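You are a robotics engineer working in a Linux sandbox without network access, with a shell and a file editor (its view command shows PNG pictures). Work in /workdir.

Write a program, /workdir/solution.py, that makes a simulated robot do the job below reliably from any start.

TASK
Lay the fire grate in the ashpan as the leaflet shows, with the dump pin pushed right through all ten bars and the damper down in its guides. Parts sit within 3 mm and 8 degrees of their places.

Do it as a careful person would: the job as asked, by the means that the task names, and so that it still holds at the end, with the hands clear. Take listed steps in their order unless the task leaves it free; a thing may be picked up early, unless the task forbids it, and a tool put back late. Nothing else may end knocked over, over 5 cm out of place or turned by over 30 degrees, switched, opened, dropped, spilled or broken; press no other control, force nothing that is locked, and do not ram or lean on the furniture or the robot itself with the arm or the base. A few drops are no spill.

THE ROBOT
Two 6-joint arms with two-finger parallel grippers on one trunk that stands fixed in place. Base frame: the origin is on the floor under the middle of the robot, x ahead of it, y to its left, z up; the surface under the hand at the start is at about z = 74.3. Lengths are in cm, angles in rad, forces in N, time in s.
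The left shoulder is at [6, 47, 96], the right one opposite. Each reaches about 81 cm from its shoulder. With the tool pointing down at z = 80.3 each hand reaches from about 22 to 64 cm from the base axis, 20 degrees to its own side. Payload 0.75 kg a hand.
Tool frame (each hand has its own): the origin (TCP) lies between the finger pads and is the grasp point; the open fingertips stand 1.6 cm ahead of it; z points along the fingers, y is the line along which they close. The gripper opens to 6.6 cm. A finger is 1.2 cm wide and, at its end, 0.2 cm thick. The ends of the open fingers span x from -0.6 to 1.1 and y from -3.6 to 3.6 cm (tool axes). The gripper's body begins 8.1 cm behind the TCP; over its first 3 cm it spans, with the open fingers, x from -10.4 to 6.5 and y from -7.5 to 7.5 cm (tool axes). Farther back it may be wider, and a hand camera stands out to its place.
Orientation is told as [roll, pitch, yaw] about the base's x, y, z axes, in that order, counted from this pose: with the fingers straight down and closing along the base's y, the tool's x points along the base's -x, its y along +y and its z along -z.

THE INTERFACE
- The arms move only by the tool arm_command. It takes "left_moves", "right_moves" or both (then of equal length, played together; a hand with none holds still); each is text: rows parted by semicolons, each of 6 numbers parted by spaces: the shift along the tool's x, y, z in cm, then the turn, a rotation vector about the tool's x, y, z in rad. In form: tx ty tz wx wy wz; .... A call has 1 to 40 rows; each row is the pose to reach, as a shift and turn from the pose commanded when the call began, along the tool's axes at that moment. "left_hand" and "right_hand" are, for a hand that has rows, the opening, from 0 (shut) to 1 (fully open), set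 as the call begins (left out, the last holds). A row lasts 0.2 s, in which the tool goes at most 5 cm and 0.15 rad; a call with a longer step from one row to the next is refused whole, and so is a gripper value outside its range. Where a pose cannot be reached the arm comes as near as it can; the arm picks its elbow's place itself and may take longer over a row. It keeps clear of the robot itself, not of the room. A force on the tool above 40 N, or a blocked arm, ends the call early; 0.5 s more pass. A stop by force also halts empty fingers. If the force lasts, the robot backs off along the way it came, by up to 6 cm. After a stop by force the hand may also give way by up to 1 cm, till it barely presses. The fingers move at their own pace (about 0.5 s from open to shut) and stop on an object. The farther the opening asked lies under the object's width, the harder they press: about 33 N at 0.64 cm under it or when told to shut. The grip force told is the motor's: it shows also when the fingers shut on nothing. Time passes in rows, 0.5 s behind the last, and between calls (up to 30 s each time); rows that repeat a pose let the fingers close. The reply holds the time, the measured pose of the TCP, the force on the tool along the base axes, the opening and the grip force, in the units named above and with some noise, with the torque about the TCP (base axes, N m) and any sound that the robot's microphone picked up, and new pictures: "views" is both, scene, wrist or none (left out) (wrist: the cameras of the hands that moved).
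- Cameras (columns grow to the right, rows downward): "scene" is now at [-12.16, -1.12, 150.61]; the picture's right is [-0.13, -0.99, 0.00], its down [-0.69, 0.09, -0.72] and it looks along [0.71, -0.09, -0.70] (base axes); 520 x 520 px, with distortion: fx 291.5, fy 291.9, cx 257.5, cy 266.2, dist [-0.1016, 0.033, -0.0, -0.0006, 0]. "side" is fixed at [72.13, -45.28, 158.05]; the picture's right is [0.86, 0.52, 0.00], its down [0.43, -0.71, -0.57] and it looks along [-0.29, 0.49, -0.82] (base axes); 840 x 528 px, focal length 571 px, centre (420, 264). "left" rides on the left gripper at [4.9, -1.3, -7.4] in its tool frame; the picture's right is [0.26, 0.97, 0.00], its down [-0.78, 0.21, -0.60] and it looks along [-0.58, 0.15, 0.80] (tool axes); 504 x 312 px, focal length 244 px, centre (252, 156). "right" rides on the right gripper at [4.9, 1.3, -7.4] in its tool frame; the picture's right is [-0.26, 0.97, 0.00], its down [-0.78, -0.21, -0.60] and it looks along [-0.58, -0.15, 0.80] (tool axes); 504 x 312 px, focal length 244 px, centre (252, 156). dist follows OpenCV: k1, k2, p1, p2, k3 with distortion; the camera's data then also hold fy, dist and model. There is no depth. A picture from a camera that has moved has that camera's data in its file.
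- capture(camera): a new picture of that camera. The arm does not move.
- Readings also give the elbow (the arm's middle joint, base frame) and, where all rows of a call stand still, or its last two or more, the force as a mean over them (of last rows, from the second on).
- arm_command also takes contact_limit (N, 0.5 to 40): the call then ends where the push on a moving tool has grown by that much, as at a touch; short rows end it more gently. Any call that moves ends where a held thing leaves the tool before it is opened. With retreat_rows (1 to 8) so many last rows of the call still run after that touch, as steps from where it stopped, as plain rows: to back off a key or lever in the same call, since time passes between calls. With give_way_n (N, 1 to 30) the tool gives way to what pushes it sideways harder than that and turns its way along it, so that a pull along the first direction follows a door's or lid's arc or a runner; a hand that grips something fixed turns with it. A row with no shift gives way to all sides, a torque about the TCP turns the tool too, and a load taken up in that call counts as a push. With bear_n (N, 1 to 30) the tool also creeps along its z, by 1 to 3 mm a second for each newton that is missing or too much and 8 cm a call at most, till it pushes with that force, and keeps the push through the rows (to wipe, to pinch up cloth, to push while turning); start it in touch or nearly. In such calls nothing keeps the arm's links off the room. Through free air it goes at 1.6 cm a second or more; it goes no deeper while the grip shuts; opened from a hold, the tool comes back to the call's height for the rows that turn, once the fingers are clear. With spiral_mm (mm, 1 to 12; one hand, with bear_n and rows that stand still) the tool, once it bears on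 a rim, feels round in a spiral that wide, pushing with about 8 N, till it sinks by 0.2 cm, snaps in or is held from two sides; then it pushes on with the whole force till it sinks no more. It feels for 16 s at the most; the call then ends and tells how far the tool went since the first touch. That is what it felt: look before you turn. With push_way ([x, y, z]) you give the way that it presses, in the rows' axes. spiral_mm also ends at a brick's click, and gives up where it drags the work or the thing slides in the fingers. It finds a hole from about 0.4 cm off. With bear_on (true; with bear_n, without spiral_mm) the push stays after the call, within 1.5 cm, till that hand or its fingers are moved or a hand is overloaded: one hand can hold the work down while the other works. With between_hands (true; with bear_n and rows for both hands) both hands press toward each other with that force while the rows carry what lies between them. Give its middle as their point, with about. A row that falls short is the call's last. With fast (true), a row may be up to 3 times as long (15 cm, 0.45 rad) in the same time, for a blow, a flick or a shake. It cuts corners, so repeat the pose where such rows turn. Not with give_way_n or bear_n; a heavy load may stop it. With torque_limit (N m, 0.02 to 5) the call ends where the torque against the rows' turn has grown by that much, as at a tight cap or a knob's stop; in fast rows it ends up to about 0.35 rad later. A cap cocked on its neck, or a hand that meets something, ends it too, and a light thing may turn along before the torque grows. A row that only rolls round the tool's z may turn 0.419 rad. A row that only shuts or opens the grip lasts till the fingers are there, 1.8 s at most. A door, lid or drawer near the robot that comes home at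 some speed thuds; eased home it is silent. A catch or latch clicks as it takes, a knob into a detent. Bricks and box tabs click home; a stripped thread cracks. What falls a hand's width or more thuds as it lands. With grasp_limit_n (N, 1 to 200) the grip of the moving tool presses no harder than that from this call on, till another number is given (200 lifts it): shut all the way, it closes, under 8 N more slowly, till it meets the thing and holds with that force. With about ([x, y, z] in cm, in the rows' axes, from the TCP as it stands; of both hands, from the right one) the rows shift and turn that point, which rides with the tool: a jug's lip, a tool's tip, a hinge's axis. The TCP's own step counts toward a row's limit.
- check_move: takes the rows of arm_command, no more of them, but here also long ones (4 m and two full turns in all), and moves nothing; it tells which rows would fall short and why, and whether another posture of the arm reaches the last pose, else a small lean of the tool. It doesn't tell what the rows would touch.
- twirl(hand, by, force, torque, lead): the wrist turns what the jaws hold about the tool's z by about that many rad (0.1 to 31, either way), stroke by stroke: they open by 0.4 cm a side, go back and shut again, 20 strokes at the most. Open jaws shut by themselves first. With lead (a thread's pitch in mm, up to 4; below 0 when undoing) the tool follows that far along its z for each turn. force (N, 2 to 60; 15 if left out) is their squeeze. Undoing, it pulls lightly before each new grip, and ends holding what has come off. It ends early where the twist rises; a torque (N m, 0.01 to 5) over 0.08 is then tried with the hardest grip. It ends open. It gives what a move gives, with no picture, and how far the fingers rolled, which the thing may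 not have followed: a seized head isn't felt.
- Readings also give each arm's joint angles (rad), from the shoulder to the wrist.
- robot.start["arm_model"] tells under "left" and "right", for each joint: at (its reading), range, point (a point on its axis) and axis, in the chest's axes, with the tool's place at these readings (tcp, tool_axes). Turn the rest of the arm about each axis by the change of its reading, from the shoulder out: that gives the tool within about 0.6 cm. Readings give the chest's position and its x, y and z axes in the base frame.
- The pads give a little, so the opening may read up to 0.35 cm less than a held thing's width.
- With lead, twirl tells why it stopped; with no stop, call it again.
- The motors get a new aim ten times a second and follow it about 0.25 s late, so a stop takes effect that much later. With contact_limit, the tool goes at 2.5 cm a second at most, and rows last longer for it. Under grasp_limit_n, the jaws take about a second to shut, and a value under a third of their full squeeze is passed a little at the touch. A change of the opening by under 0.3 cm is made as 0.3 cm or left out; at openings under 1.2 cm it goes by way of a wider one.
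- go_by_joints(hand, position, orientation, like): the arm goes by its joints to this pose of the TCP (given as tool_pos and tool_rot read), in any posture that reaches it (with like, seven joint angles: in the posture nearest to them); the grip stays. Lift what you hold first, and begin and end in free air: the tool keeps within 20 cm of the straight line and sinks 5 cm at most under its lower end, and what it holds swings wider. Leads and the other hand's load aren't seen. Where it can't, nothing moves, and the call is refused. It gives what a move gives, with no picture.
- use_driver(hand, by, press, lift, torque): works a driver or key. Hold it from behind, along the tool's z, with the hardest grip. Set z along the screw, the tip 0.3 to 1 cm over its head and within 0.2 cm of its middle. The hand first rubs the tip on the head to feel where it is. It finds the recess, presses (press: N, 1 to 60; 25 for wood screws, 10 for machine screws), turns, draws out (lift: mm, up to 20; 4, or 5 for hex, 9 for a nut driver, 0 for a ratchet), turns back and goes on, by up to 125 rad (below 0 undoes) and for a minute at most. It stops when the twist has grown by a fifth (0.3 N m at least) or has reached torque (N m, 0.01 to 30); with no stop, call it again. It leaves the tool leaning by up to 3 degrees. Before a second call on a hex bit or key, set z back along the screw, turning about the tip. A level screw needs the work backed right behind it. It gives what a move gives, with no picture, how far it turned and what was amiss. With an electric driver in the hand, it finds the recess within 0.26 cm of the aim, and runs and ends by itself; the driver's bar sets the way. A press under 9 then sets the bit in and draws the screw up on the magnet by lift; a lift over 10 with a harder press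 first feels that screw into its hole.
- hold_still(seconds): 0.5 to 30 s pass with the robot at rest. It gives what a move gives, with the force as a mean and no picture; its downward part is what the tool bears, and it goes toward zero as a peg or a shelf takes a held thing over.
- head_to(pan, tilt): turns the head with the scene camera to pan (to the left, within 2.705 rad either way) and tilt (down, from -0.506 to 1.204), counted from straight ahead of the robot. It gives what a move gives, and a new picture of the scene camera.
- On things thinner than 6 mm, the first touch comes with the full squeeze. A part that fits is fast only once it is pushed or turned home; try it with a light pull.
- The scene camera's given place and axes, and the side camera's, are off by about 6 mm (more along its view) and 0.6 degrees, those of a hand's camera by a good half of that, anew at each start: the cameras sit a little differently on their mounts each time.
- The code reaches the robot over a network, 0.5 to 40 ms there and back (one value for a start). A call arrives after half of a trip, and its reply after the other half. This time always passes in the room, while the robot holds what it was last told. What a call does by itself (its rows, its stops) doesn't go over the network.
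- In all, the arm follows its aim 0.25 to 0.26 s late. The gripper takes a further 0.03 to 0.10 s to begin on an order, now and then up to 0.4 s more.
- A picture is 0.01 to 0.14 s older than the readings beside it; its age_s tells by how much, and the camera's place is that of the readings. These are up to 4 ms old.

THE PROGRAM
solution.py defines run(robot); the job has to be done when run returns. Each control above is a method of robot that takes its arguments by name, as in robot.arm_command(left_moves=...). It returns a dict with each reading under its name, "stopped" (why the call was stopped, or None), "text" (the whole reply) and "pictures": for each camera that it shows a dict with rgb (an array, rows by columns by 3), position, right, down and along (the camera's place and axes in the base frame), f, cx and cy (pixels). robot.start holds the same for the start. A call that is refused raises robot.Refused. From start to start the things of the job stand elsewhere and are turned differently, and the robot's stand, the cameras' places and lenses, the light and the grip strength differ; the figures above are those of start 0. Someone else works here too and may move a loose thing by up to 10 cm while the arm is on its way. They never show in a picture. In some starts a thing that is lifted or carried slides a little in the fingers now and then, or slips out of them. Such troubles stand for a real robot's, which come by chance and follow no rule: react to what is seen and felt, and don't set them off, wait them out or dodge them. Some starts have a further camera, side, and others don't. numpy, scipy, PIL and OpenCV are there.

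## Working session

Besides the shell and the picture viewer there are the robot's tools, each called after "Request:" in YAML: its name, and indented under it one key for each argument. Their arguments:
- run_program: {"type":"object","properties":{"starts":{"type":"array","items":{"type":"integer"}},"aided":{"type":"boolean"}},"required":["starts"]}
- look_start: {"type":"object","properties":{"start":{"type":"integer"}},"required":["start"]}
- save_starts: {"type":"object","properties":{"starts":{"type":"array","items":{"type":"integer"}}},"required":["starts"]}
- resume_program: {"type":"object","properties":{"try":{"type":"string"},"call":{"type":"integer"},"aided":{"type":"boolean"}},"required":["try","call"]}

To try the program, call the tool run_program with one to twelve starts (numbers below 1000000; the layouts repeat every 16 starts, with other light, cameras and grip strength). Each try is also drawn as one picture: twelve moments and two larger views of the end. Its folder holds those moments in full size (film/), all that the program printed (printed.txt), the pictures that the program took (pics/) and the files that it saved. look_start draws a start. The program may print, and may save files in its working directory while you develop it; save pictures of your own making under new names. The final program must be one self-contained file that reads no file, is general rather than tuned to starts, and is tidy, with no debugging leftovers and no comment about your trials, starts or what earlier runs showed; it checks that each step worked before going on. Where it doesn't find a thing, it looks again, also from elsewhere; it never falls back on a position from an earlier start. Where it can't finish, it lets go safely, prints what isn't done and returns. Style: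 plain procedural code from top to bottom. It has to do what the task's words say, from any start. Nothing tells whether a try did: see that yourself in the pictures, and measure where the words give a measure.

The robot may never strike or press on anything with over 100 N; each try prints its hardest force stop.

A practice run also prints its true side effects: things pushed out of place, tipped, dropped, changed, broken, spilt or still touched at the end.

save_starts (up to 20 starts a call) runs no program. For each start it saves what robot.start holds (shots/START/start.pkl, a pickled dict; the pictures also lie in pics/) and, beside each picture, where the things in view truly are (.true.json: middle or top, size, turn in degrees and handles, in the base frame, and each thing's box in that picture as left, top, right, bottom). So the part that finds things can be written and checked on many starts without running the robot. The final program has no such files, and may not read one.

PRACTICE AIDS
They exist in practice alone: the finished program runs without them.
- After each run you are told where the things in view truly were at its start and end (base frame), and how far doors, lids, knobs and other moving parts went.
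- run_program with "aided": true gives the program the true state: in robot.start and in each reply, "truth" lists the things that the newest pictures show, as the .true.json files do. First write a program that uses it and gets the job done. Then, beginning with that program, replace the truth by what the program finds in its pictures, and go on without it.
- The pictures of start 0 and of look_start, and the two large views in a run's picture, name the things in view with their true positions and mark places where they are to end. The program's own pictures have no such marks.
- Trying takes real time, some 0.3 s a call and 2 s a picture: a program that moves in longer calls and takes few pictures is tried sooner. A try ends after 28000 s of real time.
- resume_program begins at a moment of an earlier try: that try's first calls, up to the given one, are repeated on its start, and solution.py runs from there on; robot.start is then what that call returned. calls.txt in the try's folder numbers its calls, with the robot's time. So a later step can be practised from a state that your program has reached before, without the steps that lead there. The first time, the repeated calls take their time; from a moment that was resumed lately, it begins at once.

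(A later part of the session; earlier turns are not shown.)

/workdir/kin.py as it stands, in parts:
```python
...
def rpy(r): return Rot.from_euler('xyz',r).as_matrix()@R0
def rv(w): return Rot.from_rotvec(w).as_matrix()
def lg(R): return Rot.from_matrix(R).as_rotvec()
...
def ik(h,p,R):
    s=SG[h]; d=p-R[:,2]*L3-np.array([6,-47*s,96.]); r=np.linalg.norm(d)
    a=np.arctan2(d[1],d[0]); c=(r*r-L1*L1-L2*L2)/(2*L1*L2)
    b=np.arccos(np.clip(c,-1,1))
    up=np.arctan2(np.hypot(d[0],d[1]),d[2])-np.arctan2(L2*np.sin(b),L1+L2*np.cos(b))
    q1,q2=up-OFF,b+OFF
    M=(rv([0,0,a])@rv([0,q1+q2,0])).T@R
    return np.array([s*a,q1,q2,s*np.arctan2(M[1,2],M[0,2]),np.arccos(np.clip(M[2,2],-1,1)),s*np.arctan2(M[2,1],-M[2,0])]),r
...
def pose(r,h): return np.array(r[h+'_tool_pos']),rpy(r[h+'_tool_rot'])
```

```bash
cd /workdir && cat devfit.py && cat dev1.py && cat prog3.py && cat mont.py crop.py
```

```text
from devmodel import *
COL=np.array([[(235,205,140),(150,125,80)],[(140,105,75),(95,70,48)],[(150,168,172),(85,98,98)],[(125,122,118),(75,72,68)],[(235,235,230),(140,125,85)],[(235,235,230),(210,205,195)],[(235,190,70),(200,155,45)],[(190,45,40),(115,20,20)],[(60,62,62),(60,62,62)],[(95,98,104),(95,98,104)],[(150,150,150),(150,150,150)]],float)
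def body(solids):
    n=max(len(s['planes']) for s in solids); m=max(len(s['corners']) for s in solids)
    pad=lambda a,k:np.vstack([a,np.repeat(a[:1],k-len(a),0)])
    return dict(planes=np.array([pad(s['planes'],n) for s in solids]),corners=np.array([pad(s['corners'],m) for s in solids]),edges=np.vstack([s['edges'] for s in solids]),stuff=np.array([s['stuff'] for s in solids]))
def project(cam,P): return cam['c']+cam['f']*P[...,:2]/np.maximum(P[...,2:],1e-3)
def cast(cam,items,uv):
    """items: list of (shape, pose in camera). nearest hit: depth, item, stuff, normal (camera)"""
    rays=np.c_[(uv-cam['c'])/cam['f'],np.ones(len(uv))]
    depth=np.full(len(uv),1e3); who=np.full(len(uv),-1); stuff=np.full(len(uv),len(MAT)-1); normal=np.zeros((len(uv),3))
    for k,(shape,T) in enumerate(items):
        C=apply(T,shape['corners']); px=project(cam,C); lo,hi=px.min(1),px.max(1)
        near=C[...,2].min(1)<0.3; lo[near],hi[near]=-1e4,1e4; hi[C[...,2].max(1)<0.3]=-1e5
        s=np.nonzero((hi>-9).all(1)&(lo<np.array(cam['size'])+9).all(1))[0]
        r,j=np.nonzero((uv[:,None,0]>lo[s,0])&(uv[:,None,0]<hi[s,0])&(uv[:,None,1]>lo[s,1])&(uv[:,None,1]<hi[s,1])); j=s[j]
        if not len(r): continue
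        N=shape['planes'][...,:3]@T[:3,:3].T; d=shape['planes'][...,3]-N@T[:3,3]
        slope=np.einsum('ijk,ik->ij',N[j],rays[r]); t=-d[j]/np.where(np.abs(slope)<1e-9,1e-9,slope)
        tin=np.where(slope<0,t,-1e9); face=tin.argmax(1); tin=tin.max(1); tout=np.where(slope>=0,t,1e9).min(1)
        hit=np.nonzero((tin<tout)&(tin>0.3)&(tin<depth[r]))[0]; hit=hit[np.argsort(-tin[hit])]
        depth[r[hit]],who[r[hit]],stuff[r[hit]],normal[r[hit]]=tin[hit],k,shape['stuff'][j[hit]],N[j[hit],face[hit]]
    return depth,who,stuff,normal
def colour(stuff,up):
    w=np.clip(up,0,1)[:,None]**1.5
    return COL[stuff,0]*w+COL[stuff,1]*(1-w)
def samples(cam,items,use,up,step=5.):
    out=[]
    for k in use:
        shape,T=items[k]; E=shape['edges']; A,B=apply(T,E[:,0]),apply(T,E[:,1])
        front=np.einsum('ijk,ik->ij',E[:,2:]@T[:3,:3].T,A).min(1)<0
        e=np.nonzero(front&(np.maximum(A[:,2],B[:,2])>2))[0]; A,B=A[e],B[e]
        dz=np.where(np.abs(B[:,2]-A[:,2])<1e-6,1e-6,B[:,2]-A[:,2]); cut=(2-A[:,2])/dz
        a=np.where(A[:,2]<2,cut,0); b=np.where(B[:,2]<2,cut,1)
        A2,B2=A+(B-A)*a[:,None],A+(B-A)*b[:,None]
        pa,pb=project(cam,A2),project(cam,B2); ln=np.linalg.norm(pb-pa,axis=1)
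        n=np.where(ln>3.0,np.clip(np.round(ln/step),1,600),0).astype(int); i=np.repeat(np.arange(len(n)),n)
        s=(np.arange(len(i))-np.repeat(np.cumsum(n)-n,n)+.5)/n[i]
        uv=pa[i]+(pb-pa)[i]*s[:,None]; t=s*A2[i,2]/(s*A2[i,2]+(1-s)*B2[i,2]); t=a[i]+(b-a)[i]*t
        ok=((uv>2)&(uv<np.array(cam['size'])-3)).all(1); i,t,uv=i[ok],t[ok],uv[ok]
        out.append((np.full(len(i),k),e[i],t,E[e[i],0]+(E[e[i],1]-E[e[i],0])*t[:,None],uv,unit(pb-pa)[i]@[[0,1],[-1,0.]],A[i,2]+(B-A)[i,2]*t))
    k,e,t,P,uv,n,z=[np.concatenate(x) for x in zip(*out)]
    N=len(k); offs=(-0.05,0.05,-1.2,1.2)
    depth,who,stuff,nor=cast(cam,items,np.vstack([uv+n*o for o in offs]))
    depth,who,stuff=depth.reshape(4,N),who.reshape(4,N),stuff.reshape(4,N)
    col=colour(stuff.ravel(),nor@up).reshape(4,N,3)
    diff=(col[3]-col[2])/(col[3]+col[2]).mean(1,keepdims=True)*2; d0=(col[1]-col[0])/(col[1]+col[0]).mean(1,keepdims=True)*2
    fing=(stuff==MAT.index('finger'))&(who!=k)
    smooth=np.isin(stuff[0],(5,6))&(stuff[0]==stuff[1])
    ok=(depth[:2].min(0)>z-0.08)&(np.linalg.norm(diff,axis=1)>0.2)&((diff*d0).sum(1)>0.03)&~fing.any(0)&~smooth&(stuff[2:]!=len(MAT)-1).all(0)
    return dict(k=k[ok],e=e[ok],t=t[ok],P=P[ok],uv=uv[ok],n=n[ok],z=z[ok],d=unit(diff[ok]))
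def camera(pic):
    rgb=pic['rgb'].astype(np.float32); cam=dict(f=pic['f'],c=np.array([pic['cx'],pic['cy']])-.5,size=rgb.shape[1::-1],rgb=rgb)
    cam['pose']=pose(pic['position'],Rotation.from_matrix(np.array([pic['right'],pic['down'],pic['along']]).T).as_matrix())
    cam['grad']={}
    for s in (0.7,1.5,3.0):
        b=cv2.GaussianBlur(rgb,(0,0),s); lum=cv2.GaussianBlur(rgb.mean(2),(0,0),s+2)[...,None]+15
        cam['grad'][s]=np.dstack([cv2.Sobel(b,-1,1,0,ksize=3)/lum,cv2.Sobel(b,-1,0,1,ksize=3)/lum])*(np.hypot(s,1)*2.5/8)
    return cam
def jac(cam,Pc,origin,Rw):
    """d pixel / d(shift, turn about origin), the step being along axes Rw (camera <- step axes)"""
    x,y,z=Pc.T; o=np.zeros_like(z)
    Jp=cam['f']*np.array([[1/z,o,-x/z**2],[o,1/z,-y/z**2]]).transpose(2,0,1)
    return np.concatenate([Jp@Rw,np.cross((Pc-origin)[:,None],Jp)@Rw],2)
RNG=np.random.default_rng(0)
def search(cam,S,J,cov,rounds=((3.0,1500),(3.0,700),(1.5,700),(1.5,500),(1.5,400))):
    sel=RNG.permutation(len(J))[:350]; uv,J=S['uv'][sel],J[sel]; w=(S['n'][sel][:,:,None]*S['d'][sel][:,None]).reshape(-1,6).astype(np.float32)
    Lc=np.linalg.cholesky(cov); JL=(J@Lc).astype(np.float32); W,H=cam['size']
    Z=RNG.normal(size=(rounds[0][1],len(cov))); Z[0]=0
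    for i,(s,m) in enumerate(rounds):
        p=uv+np.einsum('ijk,mk->mij',JL,Z.astype(np.float32),optimize=True); g=cv2.remap(cam['grad'][s][...,:3].copy(),p.astype(np.float32),None,cv2.INTER_LINEAR),cv2.remap(cam['grad'][s][...,3:].copy(),p.astype(np.float32),None,cv2.INTER_LINEAR)
        r=np.einsum('mij,ij->mi',g[0],w[:,:3])+np.einsum('mij,ij->mi',g[1],w[:,3:])
        sc=(r/(np.abs(r)+0.3)).mean(1)-0.002*(Z**2).sum(1)
        best=np.argsort(-sc)[:20]; top=sc[best[0]]
        if i+1==len(rounds): return Lc@Z[best[0]],top
        Hn=np.einsum('ijk,ijl->kl',JL,JL)/len(JL)/(s*(1.2 if i<3 else 0.6))**2*len(cov)/3+np.eye(len(cov))*6
        m=rounds[i+1][1]; par=best[(RNG.random(m)**2*20).astype(int)]
        Z=np.vstack([Z[best],Z[par]+RNG.normal(size=(m,len(cov)))@np.linalg.inv(np.linalg.cholesky(Hn))])
def measure(cam,uv,n,d,reach):
    t=np.arange(-reach-1,reach+1.01,0.5); p=(uv[:,None]+n[:,None]*t[:,None]).astype(np.float32); G=cam['grad'][0.7]
    gx,gy=cv2.remap(G[...,:3].copy(),p,None,cv2.INTER_CUBIC),cv2.remap(G[...,3:].copy(),p,None,cv2.INTER_CUBIC)
    r=np.einsum('itc,ic->it',gx*n[:,None,:1]+gy*n[:,None,1:],d)
    peak=(r[:,1:-1]>=r[:,:-2])&(r[:,1:-1]>r[:,2:])&(r[:,1:-1]>0.08)
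    sc=np.where(peak,r[:,1:-1]/(r[:,1:-1]+0.3)*np.exp(-.5*(t[1:-1]/reach)**2),0); j=sc.argmax(1)+1; i=np.arange(len(j))
    a,b,c=r[i,j-1],r[i,j],r[i,j+1]
    return t[j]+0.25*(a-c)/np.minimum(a-2*b+c,-1e-6)*(sc.max(1)>0),np.where(sc.max(1)>0,b/(np.abs(b)+0.3),0)
def overlay(cam,S,off=None,w=None,s=2):
    im=cv2.resize((255*(cam['rgb'][...,::-1]/255)**.7).astype(np.uint8),None,fx=s,fy=s,interpolation=cv2.INTER_CUBIC)
    for i,p in enumerate(S['uv']):
        c=(0,255,0) if off is None or (w[i]>0 and abs(off[i])<1) else (0,0,255)
        cv2.circle(im,tuple(int(round(16*x)) for x in (p+.5)*s-.5),16,c,-1,cv2.LINE_AA,4)
    return im[::-1,::-1].copy() if cam['size']==(504,312) else im
from devfit import *
import pickle,time,sys,kin
np.set_printoptions(precision=3,suppress=True,linewidth=200)
L=pickle.load(open('runs/004_start13/log.pkl','rb'))
K=pose((46,0,75.5))
def world(d,pan=np.eye(4),dam=pose((-12.6,-15,0))):
    B={k:body(v) for k,v in shapes(d).items()}
    it=[(B['board'],np.eye(4)),(B['pan'],pan),(B['damper'],dam),(B['pin'],pose((-12.6,2.6,1.7)))]
    it+=[(B['bearer'],pose((12.5,s*13.5,0))) for s in(-1,1)]+[(B['bar'],pose((0,s*(12.8+2.9*k),0))) for s in(-1,1) for k in range(5)]
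    it.append((body([box((-17.5,22),(-28,28),(-1.5,-1.21),'mat')]),np.eye(4)))
    return it
FB=body(finger(1,6.6)+finger(-1,6.6))
def mount(h):
    s=1 if h=='right' else -1
    return pose((4.85,1.3*s,-7.4),Rotation.from_matrix(np.array([[-.256*s,.967,0],[-.776,-.205*s,-.597],[-.577,-.153*s,.802]]).T).as_matrix())
def look(cam,Tc,W,h,use=None):
    Ti=inverse(Tc); items=[(b,Ti@T) for b,T in W]+[(FB,inverse(mount(h)))]
    S=samples(cam,items,use or range(len(W)-1),Ti[:3,2]); 
    S['Pc']=np.einsum('ijk,ik->ij',np.array([T[:3,:3] for b,T in items])[S['k']],S['P'])+np.array([T[:3,3] for b,T in items])[S['k']]
    return S
def fitcam(cam,Tc,W,h,coarse=True,use=None):
    if coarse:
        for sc in (1,0.3):
            S=look(cam,Tc,W,h,use); J=-jac(cam,S['Pc'],np.zeros(3),Tc[:3,:3].T)
            st,top=search(cam,S,J,np.diag([.6]*3+[.035]*3)**2*sc**2); Tc=nudged(Tc,st)
    for reach in (4,3,2,2):
        S=look(cam,Tc,W,h,use); J=np.einsum('ij,ijk->ik',S['n'],-jac(cam,S['Pc'],np.zeros(3),Tc[:3,:3].T))
        off,w=measure(cam,S['uv'],S['n'],S['d'],reach); st=np.zeros(6)
        for _ in range(5):
            ww=w/(1+((off-J@st)/(reach/4))**2); st=np.linalg.solve(J.T@(J*ww[:,None])+np.diag([1]*3+[300]*3),J.T@(ww*off))
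        Tc=nudged(Tc,st)
    return Tc,S,off-J@st,w
if __name__=='__main__':
    W=world(D); T=[]
    for i in map(int,sys.argv[1:]):
        h=L[i]['h']; t0=time.time(); cam=camera(L[i]['r']['pictures'][h]); T0=inverse(K)@cam['pose']
        Tc,S,off,w=fitcam(cam,T0,W,h); print(i,between(T0,Tc),len(w),np.mean((w>0)&(abs(off)<1)),time.time()-t0)
        T.append(overlay(cam,S,off,w,1.65))
    cv2.imwrite('tmp/a.png',np.vstack([np.hstack(T[i:i+2]) for i in range(0,len(T),2)]))
import pickle
LOG=[]
def run(robot):
    cmd={h:list(pose(robot.start,h)) for h in('left','right')}
    LOG.append(dict(r=robot.start))
    pin=[t for t in robot.start['truth'] if t['name']=='dump pin'][0]['centre']; K=np.array([pin[0]+12.6,pin[1]-13.5,0])
    def move(h,p,R,views='none',hold=0,tag='',**kw):
        p=np.array(p,float)
        p0,Rc=cmd[h]; d=Rc.T@(p-p0); w=lg(Rc.T@R)
        n=max(1,int(np.ceil(max(np.linalg.norm(d)/3,np.linalg.norm(w)/0.12))))
        if max(ik(h,p0+(p-p0)*t,Rc@rv(w*t))[1] for t in np.linspace(0,1,10))>60.0: return
        rows=[np.r_[d,w]*(i+1)/n for i in range(n)]+[np.r_[d,w]]*hold
        r=robot.arm_command(**{h+'_moves':';'.join(' '.join('%.5f'%v for v in x) for x in rows)},views=views,**kw)
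        cmd[h]=[p,R]
        LOG.append(dict(h=h,p=p,R=R,r=r,tag=tag))
        if r['stopped'] or [k for k in r if 'reach' in k]: print(len(LOG)-1,h,p,r['stopped'],[v for k,v in r.items() if 'reach' in k])
        return r
    def Rt(yaw,pitch=0,roll=0): return rv([0,0,yaw])@rpy([roll,-pitch,0])
    move('left',[26,42,102],Rt(0)); move('right',[26,-42,102],Rt(0))
    LOG.append(dict(r=robot.head_to(pan=0,tilt=0.9),tag='scene'))
    for h,s in (('right',-1),('left',1)):
        for p,e in [((-18,24,100),(0,0)),((-14,14,96),(0,0)),((-20,11,90),(0,0)),((-15,22,88),(-1.3*s,0.0)),((-6,27,88),(-0.8*s,0)),((-8,20,87),(0,0.2)),((2,15,88),(0,0.4)),((-8,4,90),(0,0.4)),((0,16,90),(-1.5*s,0.2))]:
            move(h,K+[p[0],p[1]*s,p[2]],Rt(*e),'wrist')
        move(h,[26,42*s,102],Rt(0))
    if abs(K[1])<1 and LOG[0]['r']['left_tool_pos'][0]<27:
        move('right',[32,-6,100],Rt(1.57,0.9),right_hand=0.3)
        for p,e in [([32,8,99],(-1.57,0.9)),([32,9,106],(-1.57,0.5)),([24,7,98],(-0.7,0.9)),([23,4,100],(-0.4,0.7))]: move('left',p,Rt(*e),'wrist',tag='fing')
        move('left',[32,9,99],Rt(-1.57,0.9))
        for e in [(0.8,0),(0.0,0),(-0.8,0),(0.8,0),(1.57,0.0)]:
            move('right',[32,-6,96],Rt(*e)); LOG.append(dict(h='left',r=robot.capture(camera='left'),tag='fing2'))
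    pickle.dump(LOG,open('log.pkl','wb'))
import sys,cv2,numpy as np,glob,os
# mont.py out scale cols dir ids... ; wrist pictures are shown turned upright
out,s,cols,d=sys.argv[1],float(sys.argv[2]),int(sys.argv[3]),sys.argv[4]
T=[]
for i in sys.argv[5:]:
    f=i if os.path.exists(i) else sorted(glob.glob(f'{d}/pics/{int(i):03d}_*.png'))[0]
    im=cv2.imread(f)
    if im.shape[:2]==(312,504): im=im[::-1,::-1]
    else: im=cv2.resize(im,(504,312))
    im=cv2.resize(im,None,fx=s,fy=s,interpolation=cv2.INTER_CUBIC)
    cv2.putText(im,os.path.basename(f)[:-4],(5,20),0,0.6,(0,255,255),2); T.append(im)
while len(T)%cols: T.append(T[0]*0)
cv2.imwrite(out,np.vstack([np.hstack(T[i:i+cols]) for i in range(0,len(T),cols)]))
import sys,cv2,numpy as np
# crop.py out scale cols w h  file:x:y ...   (x,y = top-left in the upright picture)
out,s,cols,w,h=sys.argv[1],float(sys.argv[2]),*map(int,sys.argv[3:6])
T=[]
for a in sys.argv[6:]:
    f,x,y=a.split(':'); x=int(x);y=int(y)
    im=cv2.imread(f)
    if im.shape[:2]==(312,504): im=im[::-1,::-1]
    im=cv2.copyMakeBorder(im,0,h,0,w,0)[y:y+h,x:x+w]
    im=(255*(im/255.)**0.65).astype(np.uint8)
    im=cv2.resize(im,None,fx=s,fy=s,interpolation=cv2.INTER_CUBIC)
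    for k in range(-(-x//20)*20,x+w,20): cv2.line(im,(int((k-x+.5)*s),0),(int((k-x+.5)*s),6),(0,255,255)); cv2.putText(im,str(k),(int((k-x)*s)-8,18),0,0.35,(0,255,255))
    for k in range(-(-y//20)*20,y+h,20): cv2.line(im,(0,int((k-y+.5)*s)),(6,int((k-y+.5)*s)),(0,255,255)); cv2.putText(im,str(k),(7,int((k-y)*s)+5),0,0.35,(0,255,255))
    cv2.putText(im,f.split('/')[-1],(im.shape[1]-150,im.shape[0]-8),0,0.5,(0,255,255),1); T.append(im)
while len(T)%cols: T.append(T[0]*0)
cv2.imwrite(out,np.vstack([np.hstack(T[i:i+cols]) for i in range(0,len(T),cols)]))
```

View /workdir/start0/pics/000_scene.png

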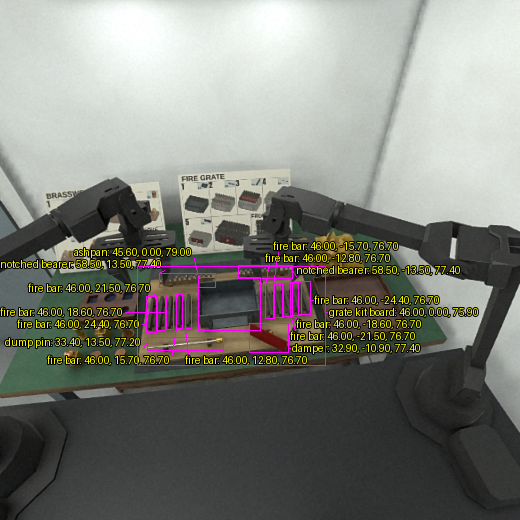

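View /workdir/start0/pics/000_side.png

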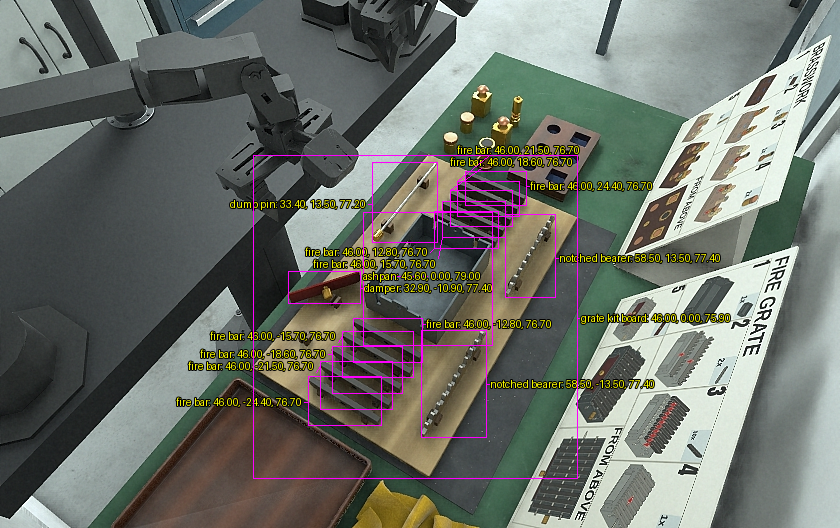

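```bash
cd /workdir && ls runs runs/005_start2 runs/005_start2/pics && cat shots/13/pics/000_scene.true.json | head -80; python3 - <<'E'
import pickle
L=pickle.load(open('runs/005_start2/log.pkl','rb'))
for i,e in enumerate(L): print(i,e.get('h'),e.get('p'),list(e['r'].get('pictures',{})))
print(L[0]['r'].keys())
print(L[5]['r']['text'])
E
```

```text
runs:
003_start13
004_start13
005_start0
005_start1
005_start11
005_start14
005_start2
005_start29
005_start3
005_start4
005_start6
005_start7
005_start8
005_start9

runs/005_start2:
calls.txt
film
film.png
log.pkl
pics
printed.txt
solution.py

runs/005_start2/pics:
000_left.json
000_left.png
000_right.json
000_right.png
000_scene.json
000_scene.png
000_side.json
000_side.png
004_scene.json
004_scene.png
005_right.json
005_right.png
006_right.json
006_right.png
007_right.json
007_right.png
008_right.json
008_right.png
010_right.json
010_right.png
011_right.json
011_right.png
012_right.json
012_right.png
013_right.json
013_right.png
015_right.json
015_right.png
018_left.json
018_left.png
019_left.json
019_left.png
020_left.json
020_left.png
021_left.json
021_left.png
023_left.json
023_left.png
024_left.json
024_left.png
025_left.json
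025_left.png
026_left.json
026_left.png
028_left.json
028_left.png
{"time_s": 0.0, "things": [{"name": "notched bearer", "centre": [58.5, 13.5, 77.4], "size": [19.0, 0.6, 3.8], "yaw": -90.0, "tilt": 0, "foot_top_z": [75.5, 79.3], "box": [191, 253, 233, 262]}, {"name": "notched bearer", "centre": [58.5, -13.5, 77.4], "size": [19.0, 0.6, 3.8], "yaw": -90.0, "tilt": 0, "foot_top_z": [75.5, 79.3], "box": [250, 249, 291, 257]}, {"name": "fire bar", "centre": [46.0, 12.8, 76.7], "size": [0.9, 12.4, 2.4], "yaw": -90.0, "tilt": 0, "foot_top_z": [75.5, 77.9], "box": [211, 267, 214, 293]}, {"name": "fire bar", "centre": [46.0, 15.7, 76.7], "size": [0.9, 12.4, 2.4], "yaw": -90.0, "tilt": 0, "foot_top_z": [75.5, 77.9], "box": [203, 268, 208, 294]}, {"name": "fire bar", "centre": [46.0, 18.6, 76.7], "size": [0.9, 12.4, 2.4], "yaw": -90.0, "tilt": 0, "foot_top_z": [75.5, 77.9], "box": [196, 268, 201, 294]}, {"name": "fire bar", "centre": [46.0, 21.5, 76.7], "size": [0.9, 12.4, 2.4], "yaw": -90.0, "tilt": 0, "foot_top_z": [75.5, 77.9], "box": [189, 269, 195, 294]}, {"name": "fire bar", "centre": [46.0, 24.4, 76.7], "size": [0.9, 12.4, 2.4], "yaw": -90.0, "tilt": 0, "foot_top_z": [75.5, 77.9], "box": [181, 269, 188, 295]}, {"name": "fire bar", "centre": [46.0, -12.8, 76.7], "size": [0.9, 12.4, 2.4], "yaw": -90.0, "tilt": 0, "foot_top_z": [75.5, 77.9], "box": [270, 264, 276, 288]}, {"name": "fire bar", "centre": [46.0, -15.7, 76.7], "size": [0.9, 12.4, 2.4], "yaw": -90.0, "tilt": 0, "foot_top_z": [75.5, 77.9], "box": [277, 263, 283, 288]}, {"name": "fire bar", "centre": [46.0, -18.6, 76.7], "size": [0.9, 12.4, 2.4], "yaw": -90.0, "tilt": 0, "foot_top_z": [75.5, 77.9], "box": [283, 263, 290, 287]}, {"name": "fire bar", "centre": [46.0, -21.5, 76.7], "size": [0.9, 12.4, 2.4], "yaw": -90.0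, "tilt": 0, "foot_top_z": [75.5, 77.9], "box": [289, 263, 297, 287]}, {"name": "fire bar", "centre": [46.0, -24.4, 76.7], "size": [0.9, 12.4, 2.4], "yaw": -90.0, "tilt": 0, "foot_top_z": [75.5, 77.9], "box": [296, 262, 304, 287]}, {"name": "damper", "centre": [33.4, -15.0, 77.7], "size": [12.0, 2.4, 4.4], "yaw": -90.0, "tilt": 2, "foot_top_z": [75.4, 79.9], "box": [267, 293, 299, 302]}, {"name": "dump pin", "centre": [33.4, 13.5, 77.2], "size": [1.6, 1.6, 21.8], "yaw": 0.0, "tilt": 90, "foot_top_z": [76.3, 78.1], "box": [180, 301, 238, 308]}, {"name": "ashpan", "centre": [45.6, 0.0, 79.0], "size": [18.0, 14.2, 7.0], "yaw": -90.0, "tilt": 0, "foot_top_z": [75.5, 82.5], "box": [219, 257, 266, 295]}, {"name": "grate kit board", "centre": [46.0, 0.0, 75.9], "size": [54.0, 32.0, 3.2], "yaw": -90.0, "tilt": 0, "foot_top_z": [74.3, 77.5], "box": [173, 250, 314, 320]}]}0 None None ['scene', 'right', 'left', 'side']
1 left [ 26.  42. 102.] []
2 right [ 26. -42. 102.] []
3 None None ['scene']
4 right [ 28. -29. 100.] ['right']
5 right [ 32. -19.  96.] ['right']
6 right [ 26. -16.  90.] ['right']
7 right [ 31. -27.  88.] ['right']
8 right [ 40. -32.  88.] ['right']
9 right [ 38. -25.  87.] ['right']
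10 right [ 48. -20.  88.] ['right']
11 right [38. -9. 90.] ['right']
12 right [ 46. -21.  90.] ['right']
13 right [ 26. -42. 102.] []
14 left [ 28.  19. 100.] ['left']
15 left [32.  9. 96.] ['left']
16 left [26.  6. 90.] ['left']
17 left [31. 17. 88.] ['left']
18 left [40. 22. 88.] ['left']
19 left [38. 15. 87.] ['left']
20 left [48. 10. 88.] ['left']
21 left [38. -1. 90.] ['left']
22 left [46. 11. 90.] ['left']
23 left [ 26.  42. 102.] []
dict_keys(['stopped', 'text', 't', 'left_tool_pos', 'left_tool_rot', 'left_wrist_force', 'left_ft_torque', 'left_opening', 'left_finger_force', 'left_joint angles', 'left_elbow', 'right_tool_pos', 'right_tool_rot', 'right_wrist_force', 'right_ft_torque', 'right_opening', 'right_finger_force', 'right_joint angles', 'right_elbow', 'chest position', 'chest axes', 'head pan, tilt', 'truth', 'pictures', 'arm_model'])
t: 9.5
left_tool_pos: [25.91, 41.98, 101.86]
left_tool_rot: [-0.007, 0.009, 0.004]
left_wrist_force: [4.6, -3.0, 2.7]
left_ft_torque: [0.13, 0.31, 0.03]
left_opening: 6.61
left_finger_force: 0.0
left_joint angles: [0.239, -0.499, 0.0, 2.182, 0.009, 1.466, 0.239]
left_elbow: [-2.9, 49.19, 125.22]
right_tool_pos: [31.71, -19.37, 96.42]
right_tool_rot: [0.002, 0.004, -0.002]
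right_wrist_force: [-8.7, -10.5, -3.1]
right_ft_torque: [-0.21, 0.26, 0.0]
right_opening: 6.61
right_finger_force: 0.1
right_joint angles: [0.819, 0.105, 0.0, 1.765, 0.005, 1.274, 0.82]
right_elbow: [12.2, -40.4, 125.22]
right joints allow a turn about the tool's z of: [2.094, -3.84]
chest position: [0.02, -0.0, 96.0]
chest axes: [[1.0, 0.0, 0.0], [0.0, 1.0, 0.0], [0.0, 0.0, 1.0]]
head pan, tilt: [-0.002, 0.902]
```

```bash
cd /workdir && cat > mont2.py <<'E'
import sys,cv2,numpy as np,pickle
# mont2.py out scale cols run:idx ...
out,s,cols=sys.argv[1],float(sys.argv[2]),int(sys.argv[3]); T=[]; C={}
for a in sys.argv[4:]:
    d,i=a.split(':')
    if d not in C: C[d]=pickle.load(open(f'runs/{d}/log.pkl','rb'))
    P=C[d][int(i)]['r']['pictures']; im=list(P.values())[0]['rgb'][...,::-1]
    im=im[::-1,::-1] if im.shape[:2]==(312,504) else im[150:462,8:512]
    im=(255*(im/255.)**0.8).astype(np.uint8)
    im=cv2.resize(im,None,fx=s,fy=s,interpolation=cv2.INTER_CUBIC); cv2.putText(im,a,(5,16),0,0.5,(0,255,255),1); T.append(im)
while len(T)%cols: T.append(T[0]*0)
cv2.imwrite(out,np.vstack([np.hstack(T[i:i+cols]) for i in range(0,len(T),cols)]))
E
python3 mont2.py tmp/a.png 1 3 005_start0:5 005_start1:5 005_start2:5 005_start3:5 005_start4:5 005_start6:5 005_start7:5 005_start9:5 005_start11:5 005_start8:5 005_start14:5 005_start29:5
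```

```text
(no output)
```

View /workdir/tmp/a.png

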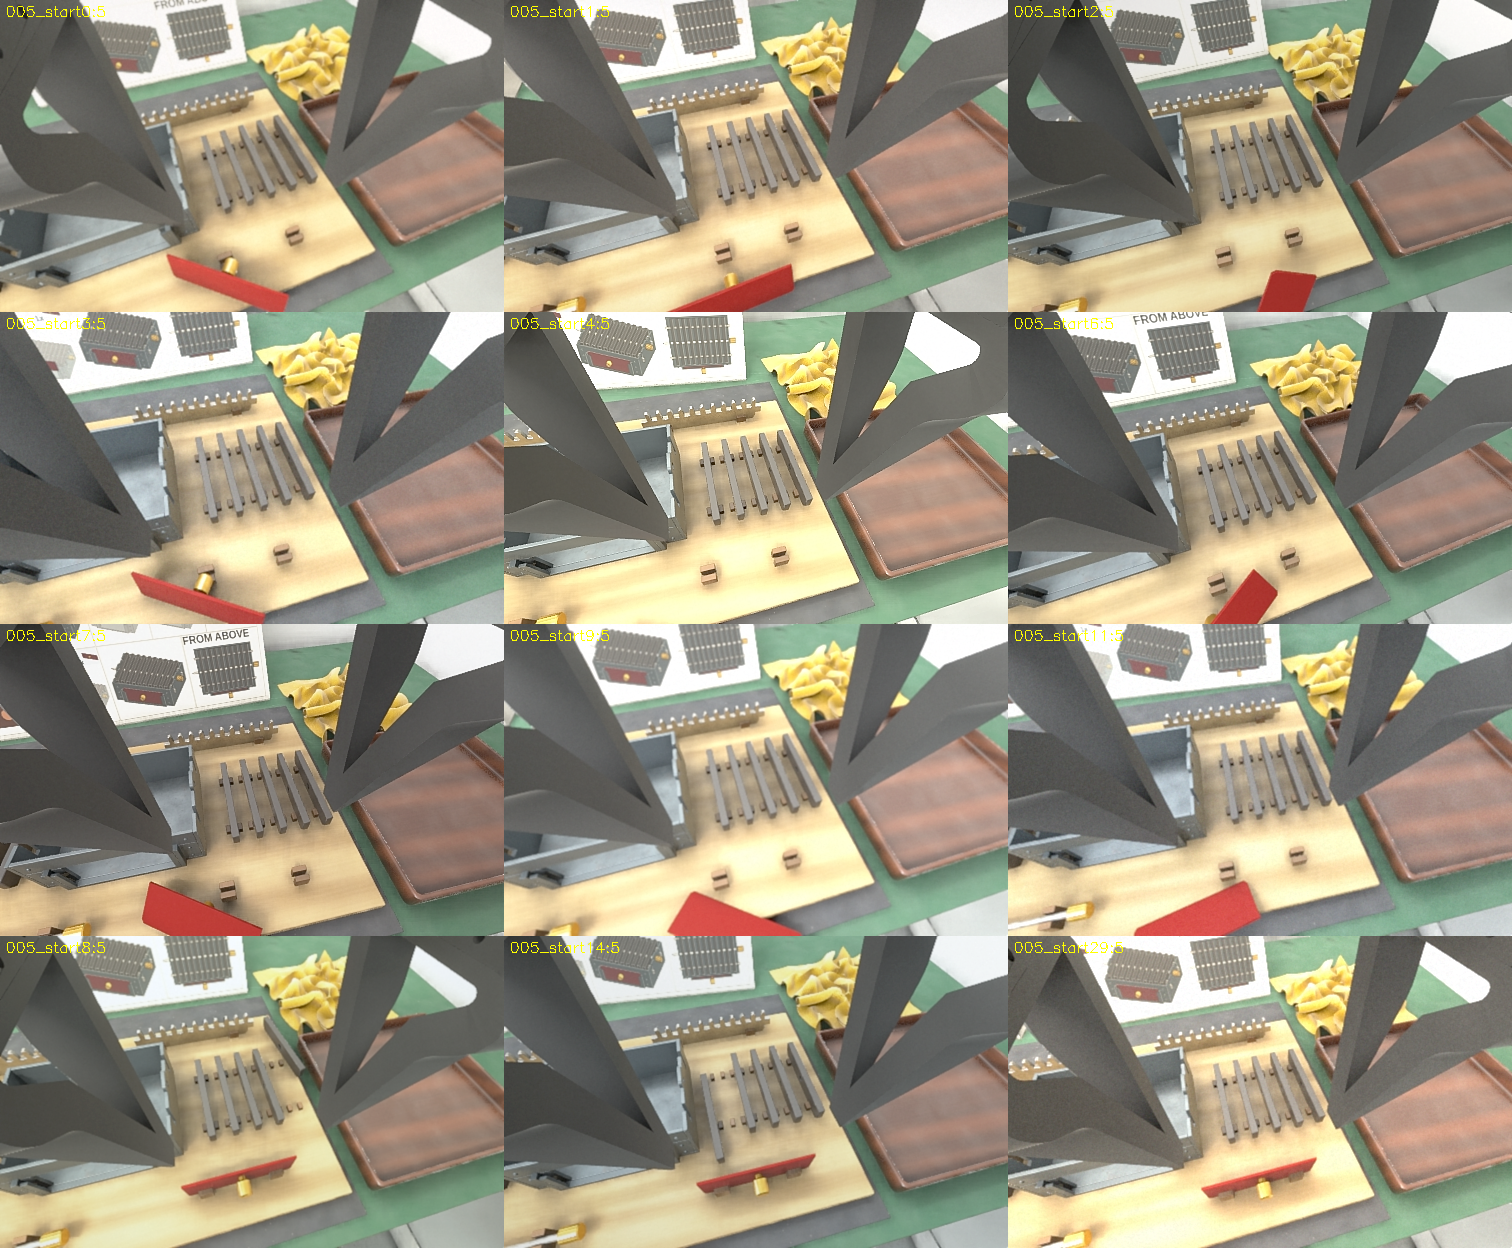

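```bash
cd /workdir && python3 mont2.py tmp/a.png 1 3 005_start0:6 005_start1:6 005_start2:6 005_start3:6 005_start4:6 005_start6:6 005_start7:6 005_start9:6 005_start11:6 005_start2:4 005_start4:4 005_start4:16;  python3 mont2.py tmp/b.png 1.5 2 005_start2:3 005_start4:3 005_start3:3 005_start9:3
```

```text
(no output)
```

View /workdir/tmp/a.png

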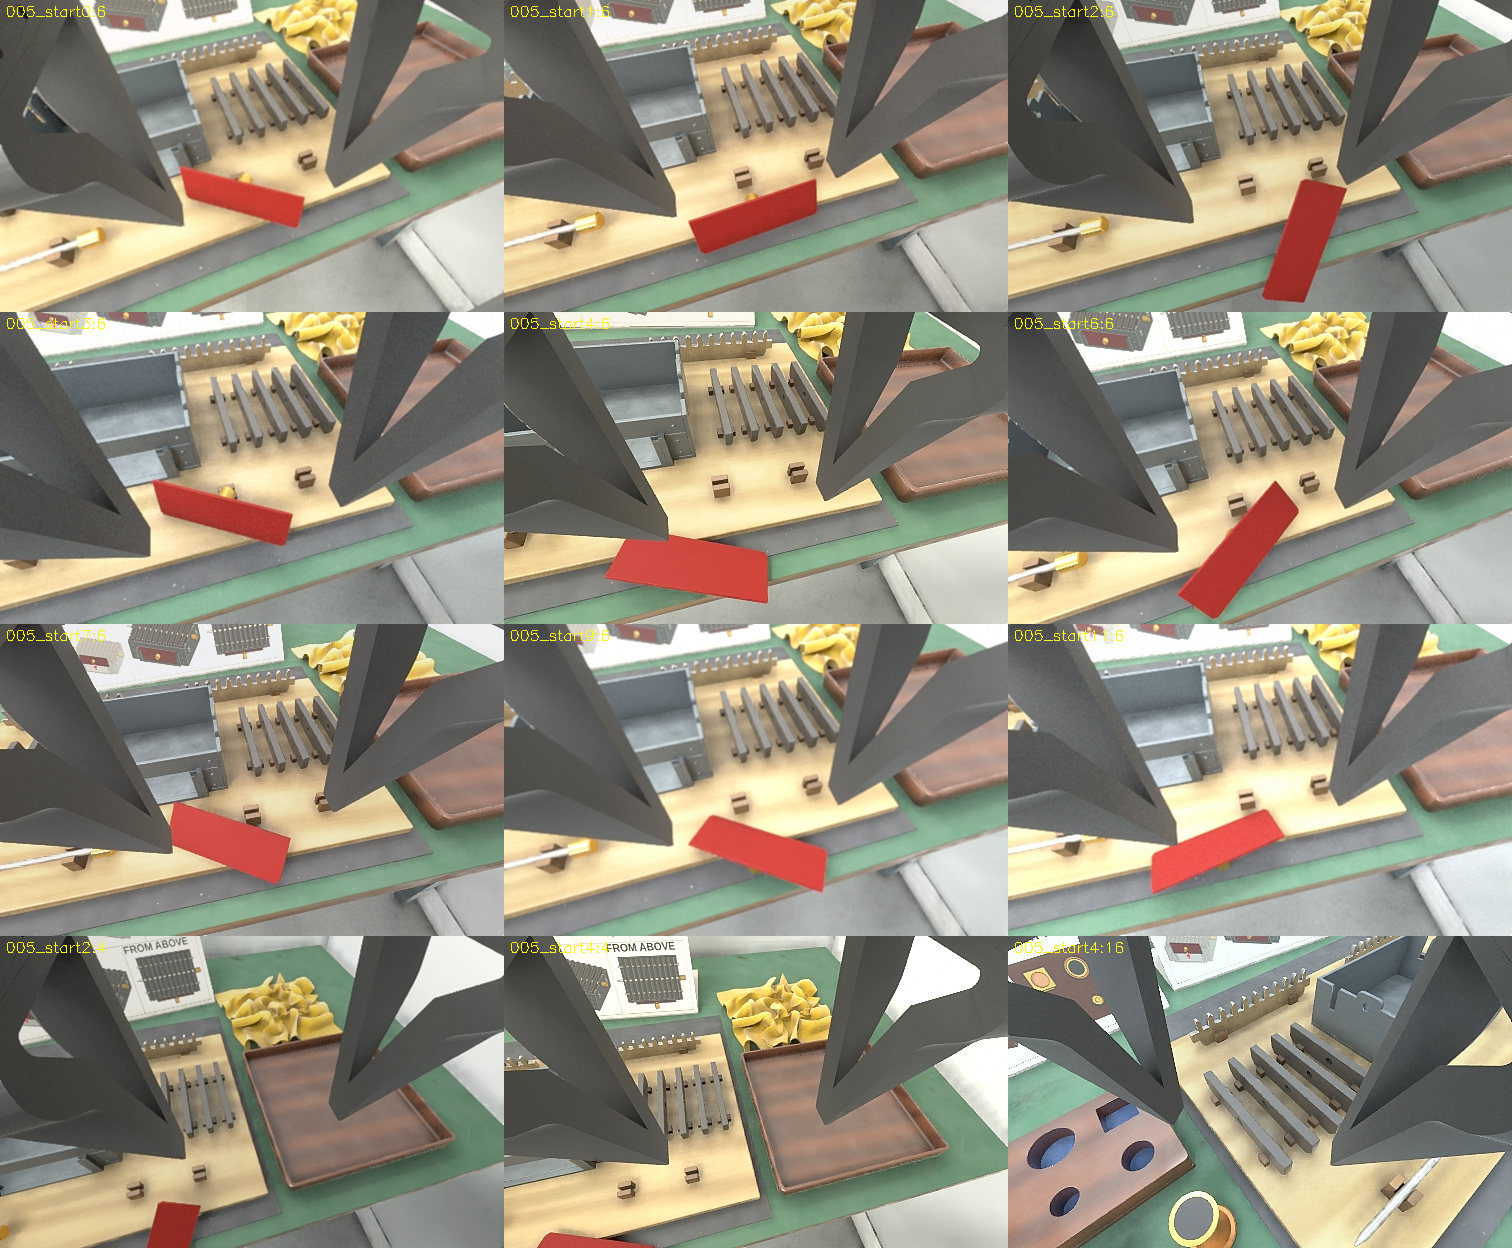

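View /workdir/tmp/b.png

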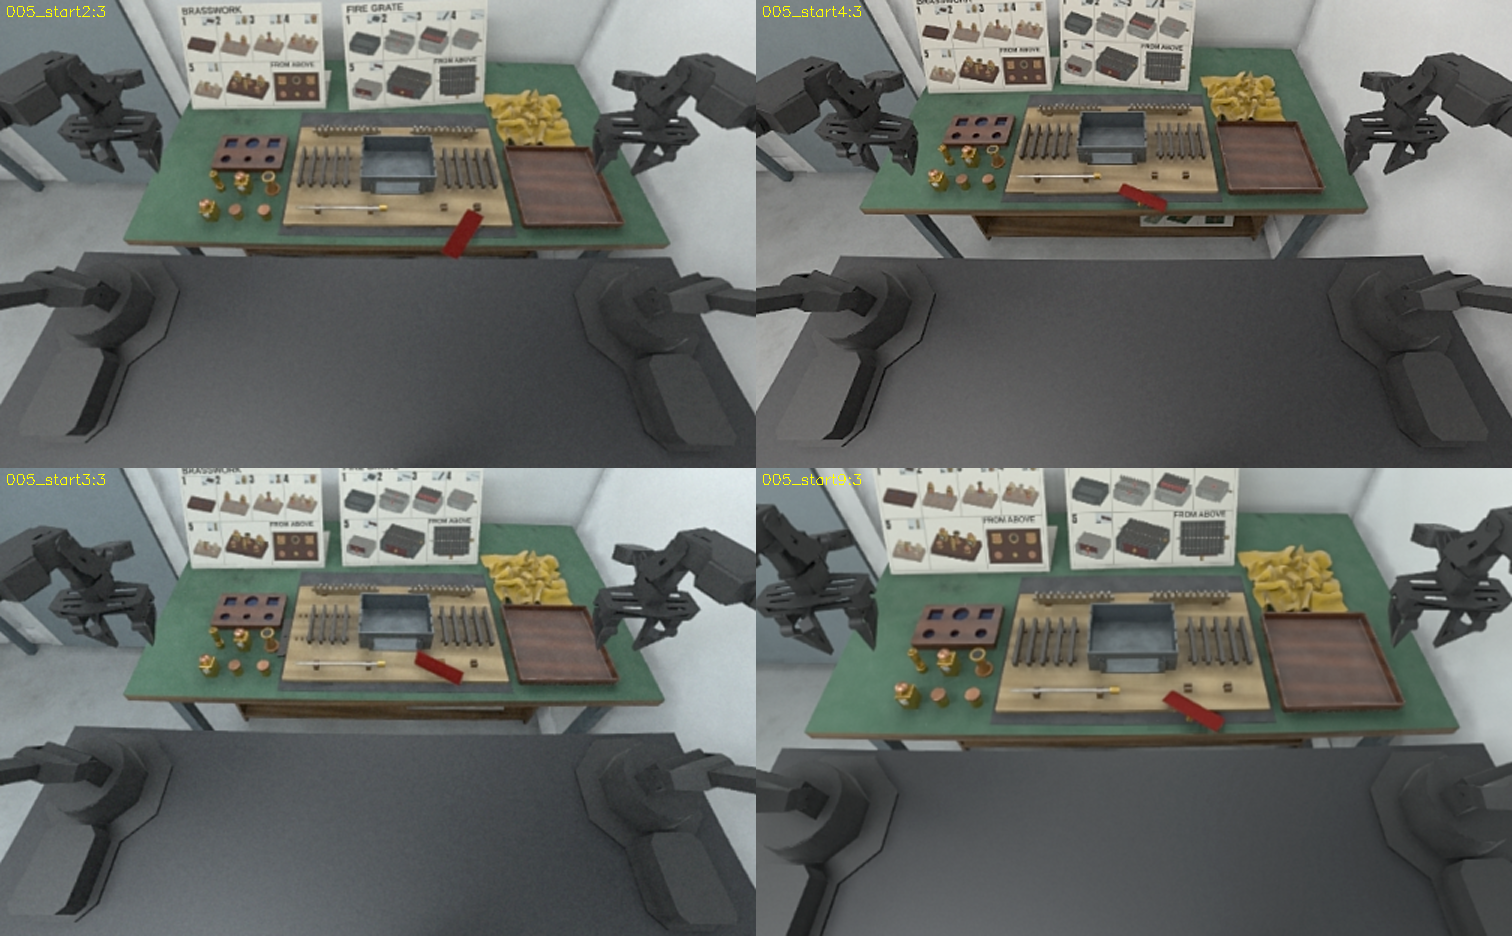

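```bash
cd /workdir && cat > prog4.py <<'E'
import pickle
LOG=[]
def run(robot):
    cmd={h:list(pose(robot.start,h)) for h in('left','right')}
    LOG.append(dict(r=robot.start))
    def move(h,p,R,views='none',hold=0,tag='',**kw):
        p=np.array(p,float)
        p0,Rc=cmd[h]; d=Rc.T@(p-p0); w=lg(Rc.T@R)
        n=max(1,int(np.ceil(max(np.linalg.norm(d)/3,np.linalg.norm(w)/0.12))))
        if max(ik(h,p0+(p-p0)*t,Rc@rv(w*t))[1] for t in np.linspace(0,1,10))>60.0: print('far',p); return
        rows=[np.r_[d,w]*(i+1)/n for i in range(n)]+[np.r_[d,w]]*hold
        r=robot.arm_command(**{h+'_moves':';'.join(' '.join('%.5f'%v for v in x) for x in rows)},views=views,**kw)
        cmd[h]=[p,R]
        LOG.append(dict(h=h,p=p,R=R,r=r,tag=tag))
        if r['stopped'] or [k for k in r if 'reach' in k]: print(len(LOG)-1,h,p,r['stopped'],[v for k,v in r.items() if 'reach' in k])
        return r
    def Rt(yaw,pitch=0,roll=0): return rv([0,0,yaw])@rpy([roll,-pitch,0])
    def cap(c): LOG.append(dict(h=c,r=robot.capture(camera=c),tag='cap'))
    move('left',[40,24,98],Rt(0)); move('right',[40,-10,92],Rt(0,0))
    move('left',[40,14,99],Rt(-1.57,0.8))
    for o in (1.0,0.14):
        for yaw in (0,0.8,1.57,-0.8,-1.57):
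            if yaw<0: move('right',[40,-10,92],Rt(0))
            move('right',[40,-10,92],Rt(yaw),'wrist',hold=3,right_hand=o); cap('left')
            if yaw in(0,1.57): cap('side')
        move('right',[40,-10,92],Rt(0))
    move('left',[40,4,92],Rt(-1.57,0.7))
    for yaw in (0,0.8,1.57):
        move('right',[40,-10,90],Rt(yaw),'wrist',hold=3); cap('left')
    move('right',[40,-10,90],Rt(0)); move('right',[40,-10,90],Rt(-1.57),'wrist'); cap('left')
    move('right',[40,-10,90],Rt(0)); move('left',[40,14,99],Rt(-1.57,0.8)); move('right',[40,-10,100],Rt(0))
    move('right',[40,-4,100],Rt(1.57,1.2),'wrist',right_hand=1.0); cap('left')
    move('right',[40,-4,100],Rt(1.57,1.2),'wrist',right_hand=0.14,hold=3); cap('left')
    pickle.dump(LOG,open('log.pkl','wb'))
E
cat kin.py prog4.py > solution.py
```

```text
(no output)
```

Request:
run_program:
  starts: [13]

```text
start 13: the program ran to its end; ended at 77 s after 50 calls; force stops 0; side effects: none; picture: runs/006_start13/film.png
truly, at the start (base frame, cm): notched bearer middle [58.5, 13.5, 77.4], turned -90.0 degrees; notched bearer middle [58.5, -13.5, 77.4], turned -90.0 degrees; fire bar middle [46.0, 12.8, 76.7], turned -90.0 degrees; fire bar middle [46.0, 15.7, 76.7], turned -90.0 degrees; fire bar middle [46.0, 18.6, 76.7], turned -90.0 degrees; fire bar middle [46.0, 21.5, 76.7], turned -90.0 degrees; fire bar middle [46.0, 24.4, 76.7], turned -90.0 degrees; fire bar middle [46.0, -12.8, 76.7], turned -90.0 degrees; fire bar middle [46.0, -15.7, 76.7], turned -90.0 degrees; fire bar middle [46.0, -18.6, 76.7], turned -90.0 degrees; fire bar middle [46.0, -21.5, 76.7], turned -90.0 degrees; fire bar middle [46.0, -24.4, 76.7], turned -90.0 degrees; damper middle [33.4, -15.0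, 77.7], turned -90.0 degrees; dump pin middle [33.4, 13.5, 77.2], turned 0.0 degrees; ashpan middle [45.6, 0.0, 79.0], turned -90.0 degrees; grate kit board middle [46.0, 0.0, 75.9], turned -90.0 degrees
truly, at the end (base frame, cm): notched bearer middle [58.5, 13.5, 77.4], turned -90.0 degrees; notched bearer middle [58.5, -13.5, 77.4], turned -90.0 degrees; fire bar middle [46.0, 12.8, 76.7], turned -90.0 degrees; fire bar middle [46.0, 15.7, 76.7], turned -90.0 degrees; fire bar middle [46.0, 18.6, 76.7], turned -90.0 degrees; fire bar middle [46.0, 21.5, 76.7], turned -90.0 degrees; fire bar middle [46.0, 24.4, 76.7], turned -90.0 degrees; fire bar middle [46.0, -12.8, 76.7], turned -90.0 degrees; fire bar middle [46.0, -15.7, 76.7], turned -90.0 degrees; fire bar middle [46.0, -18.6, 76.7], turned -90.0 degrees; fire bar middle [46.0, -21.5, 76.7], turned -90.0 degrees; fire bar middle [46.0, -24.4, 76.7], turned -90.0 degrees; damper middle [33.4, -15.0, 77.7], turned -90.0 degrees; dump pin middle [33.4, 13.5, 77.2], turned 0.0 degrees; ashpan middle [45.6, 0.0, 79.0], turned -90.0 degrees; grate kit board middle [46.0, 0.0, 75.9], turned -90.0 degrees
```

```bash
cd /workdir && python3 - <<'E'
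import pickle
L=pickle.load(open('runs/006_start13/log.pkl','rb'))
print([(i,e['h']) for i,e in enumerate(L) if e.get('tag')=='cap'])
E
python3 mont2.py tmp/a.png 1.0 3 $(python3 - <<'E'
import pickle
L=pickle.load(open('/workdir/runs/006_start13/log.pkl','rb'))
print(' '.join('006_start13:%d'%i for i,e in enumerate(L) if e.get('tag')=='cap' and e['h']=='left'))
E
)
```

```text
[(5, 'left'), (6, 'side'), (8, 'left'), (10, 'left'), (11, 'side'), (14, 'left'), (17, 'left'), (20, 'left'), (21, 'side'), (23, 'left'), (25, 'left'), (26, 'side'), (29, 'left'), (32, 'left'), (36, 'left'), (38, 'left'), (40, 'left'), (43, 'left'), (48, 'left'), (50, 'left')]
```

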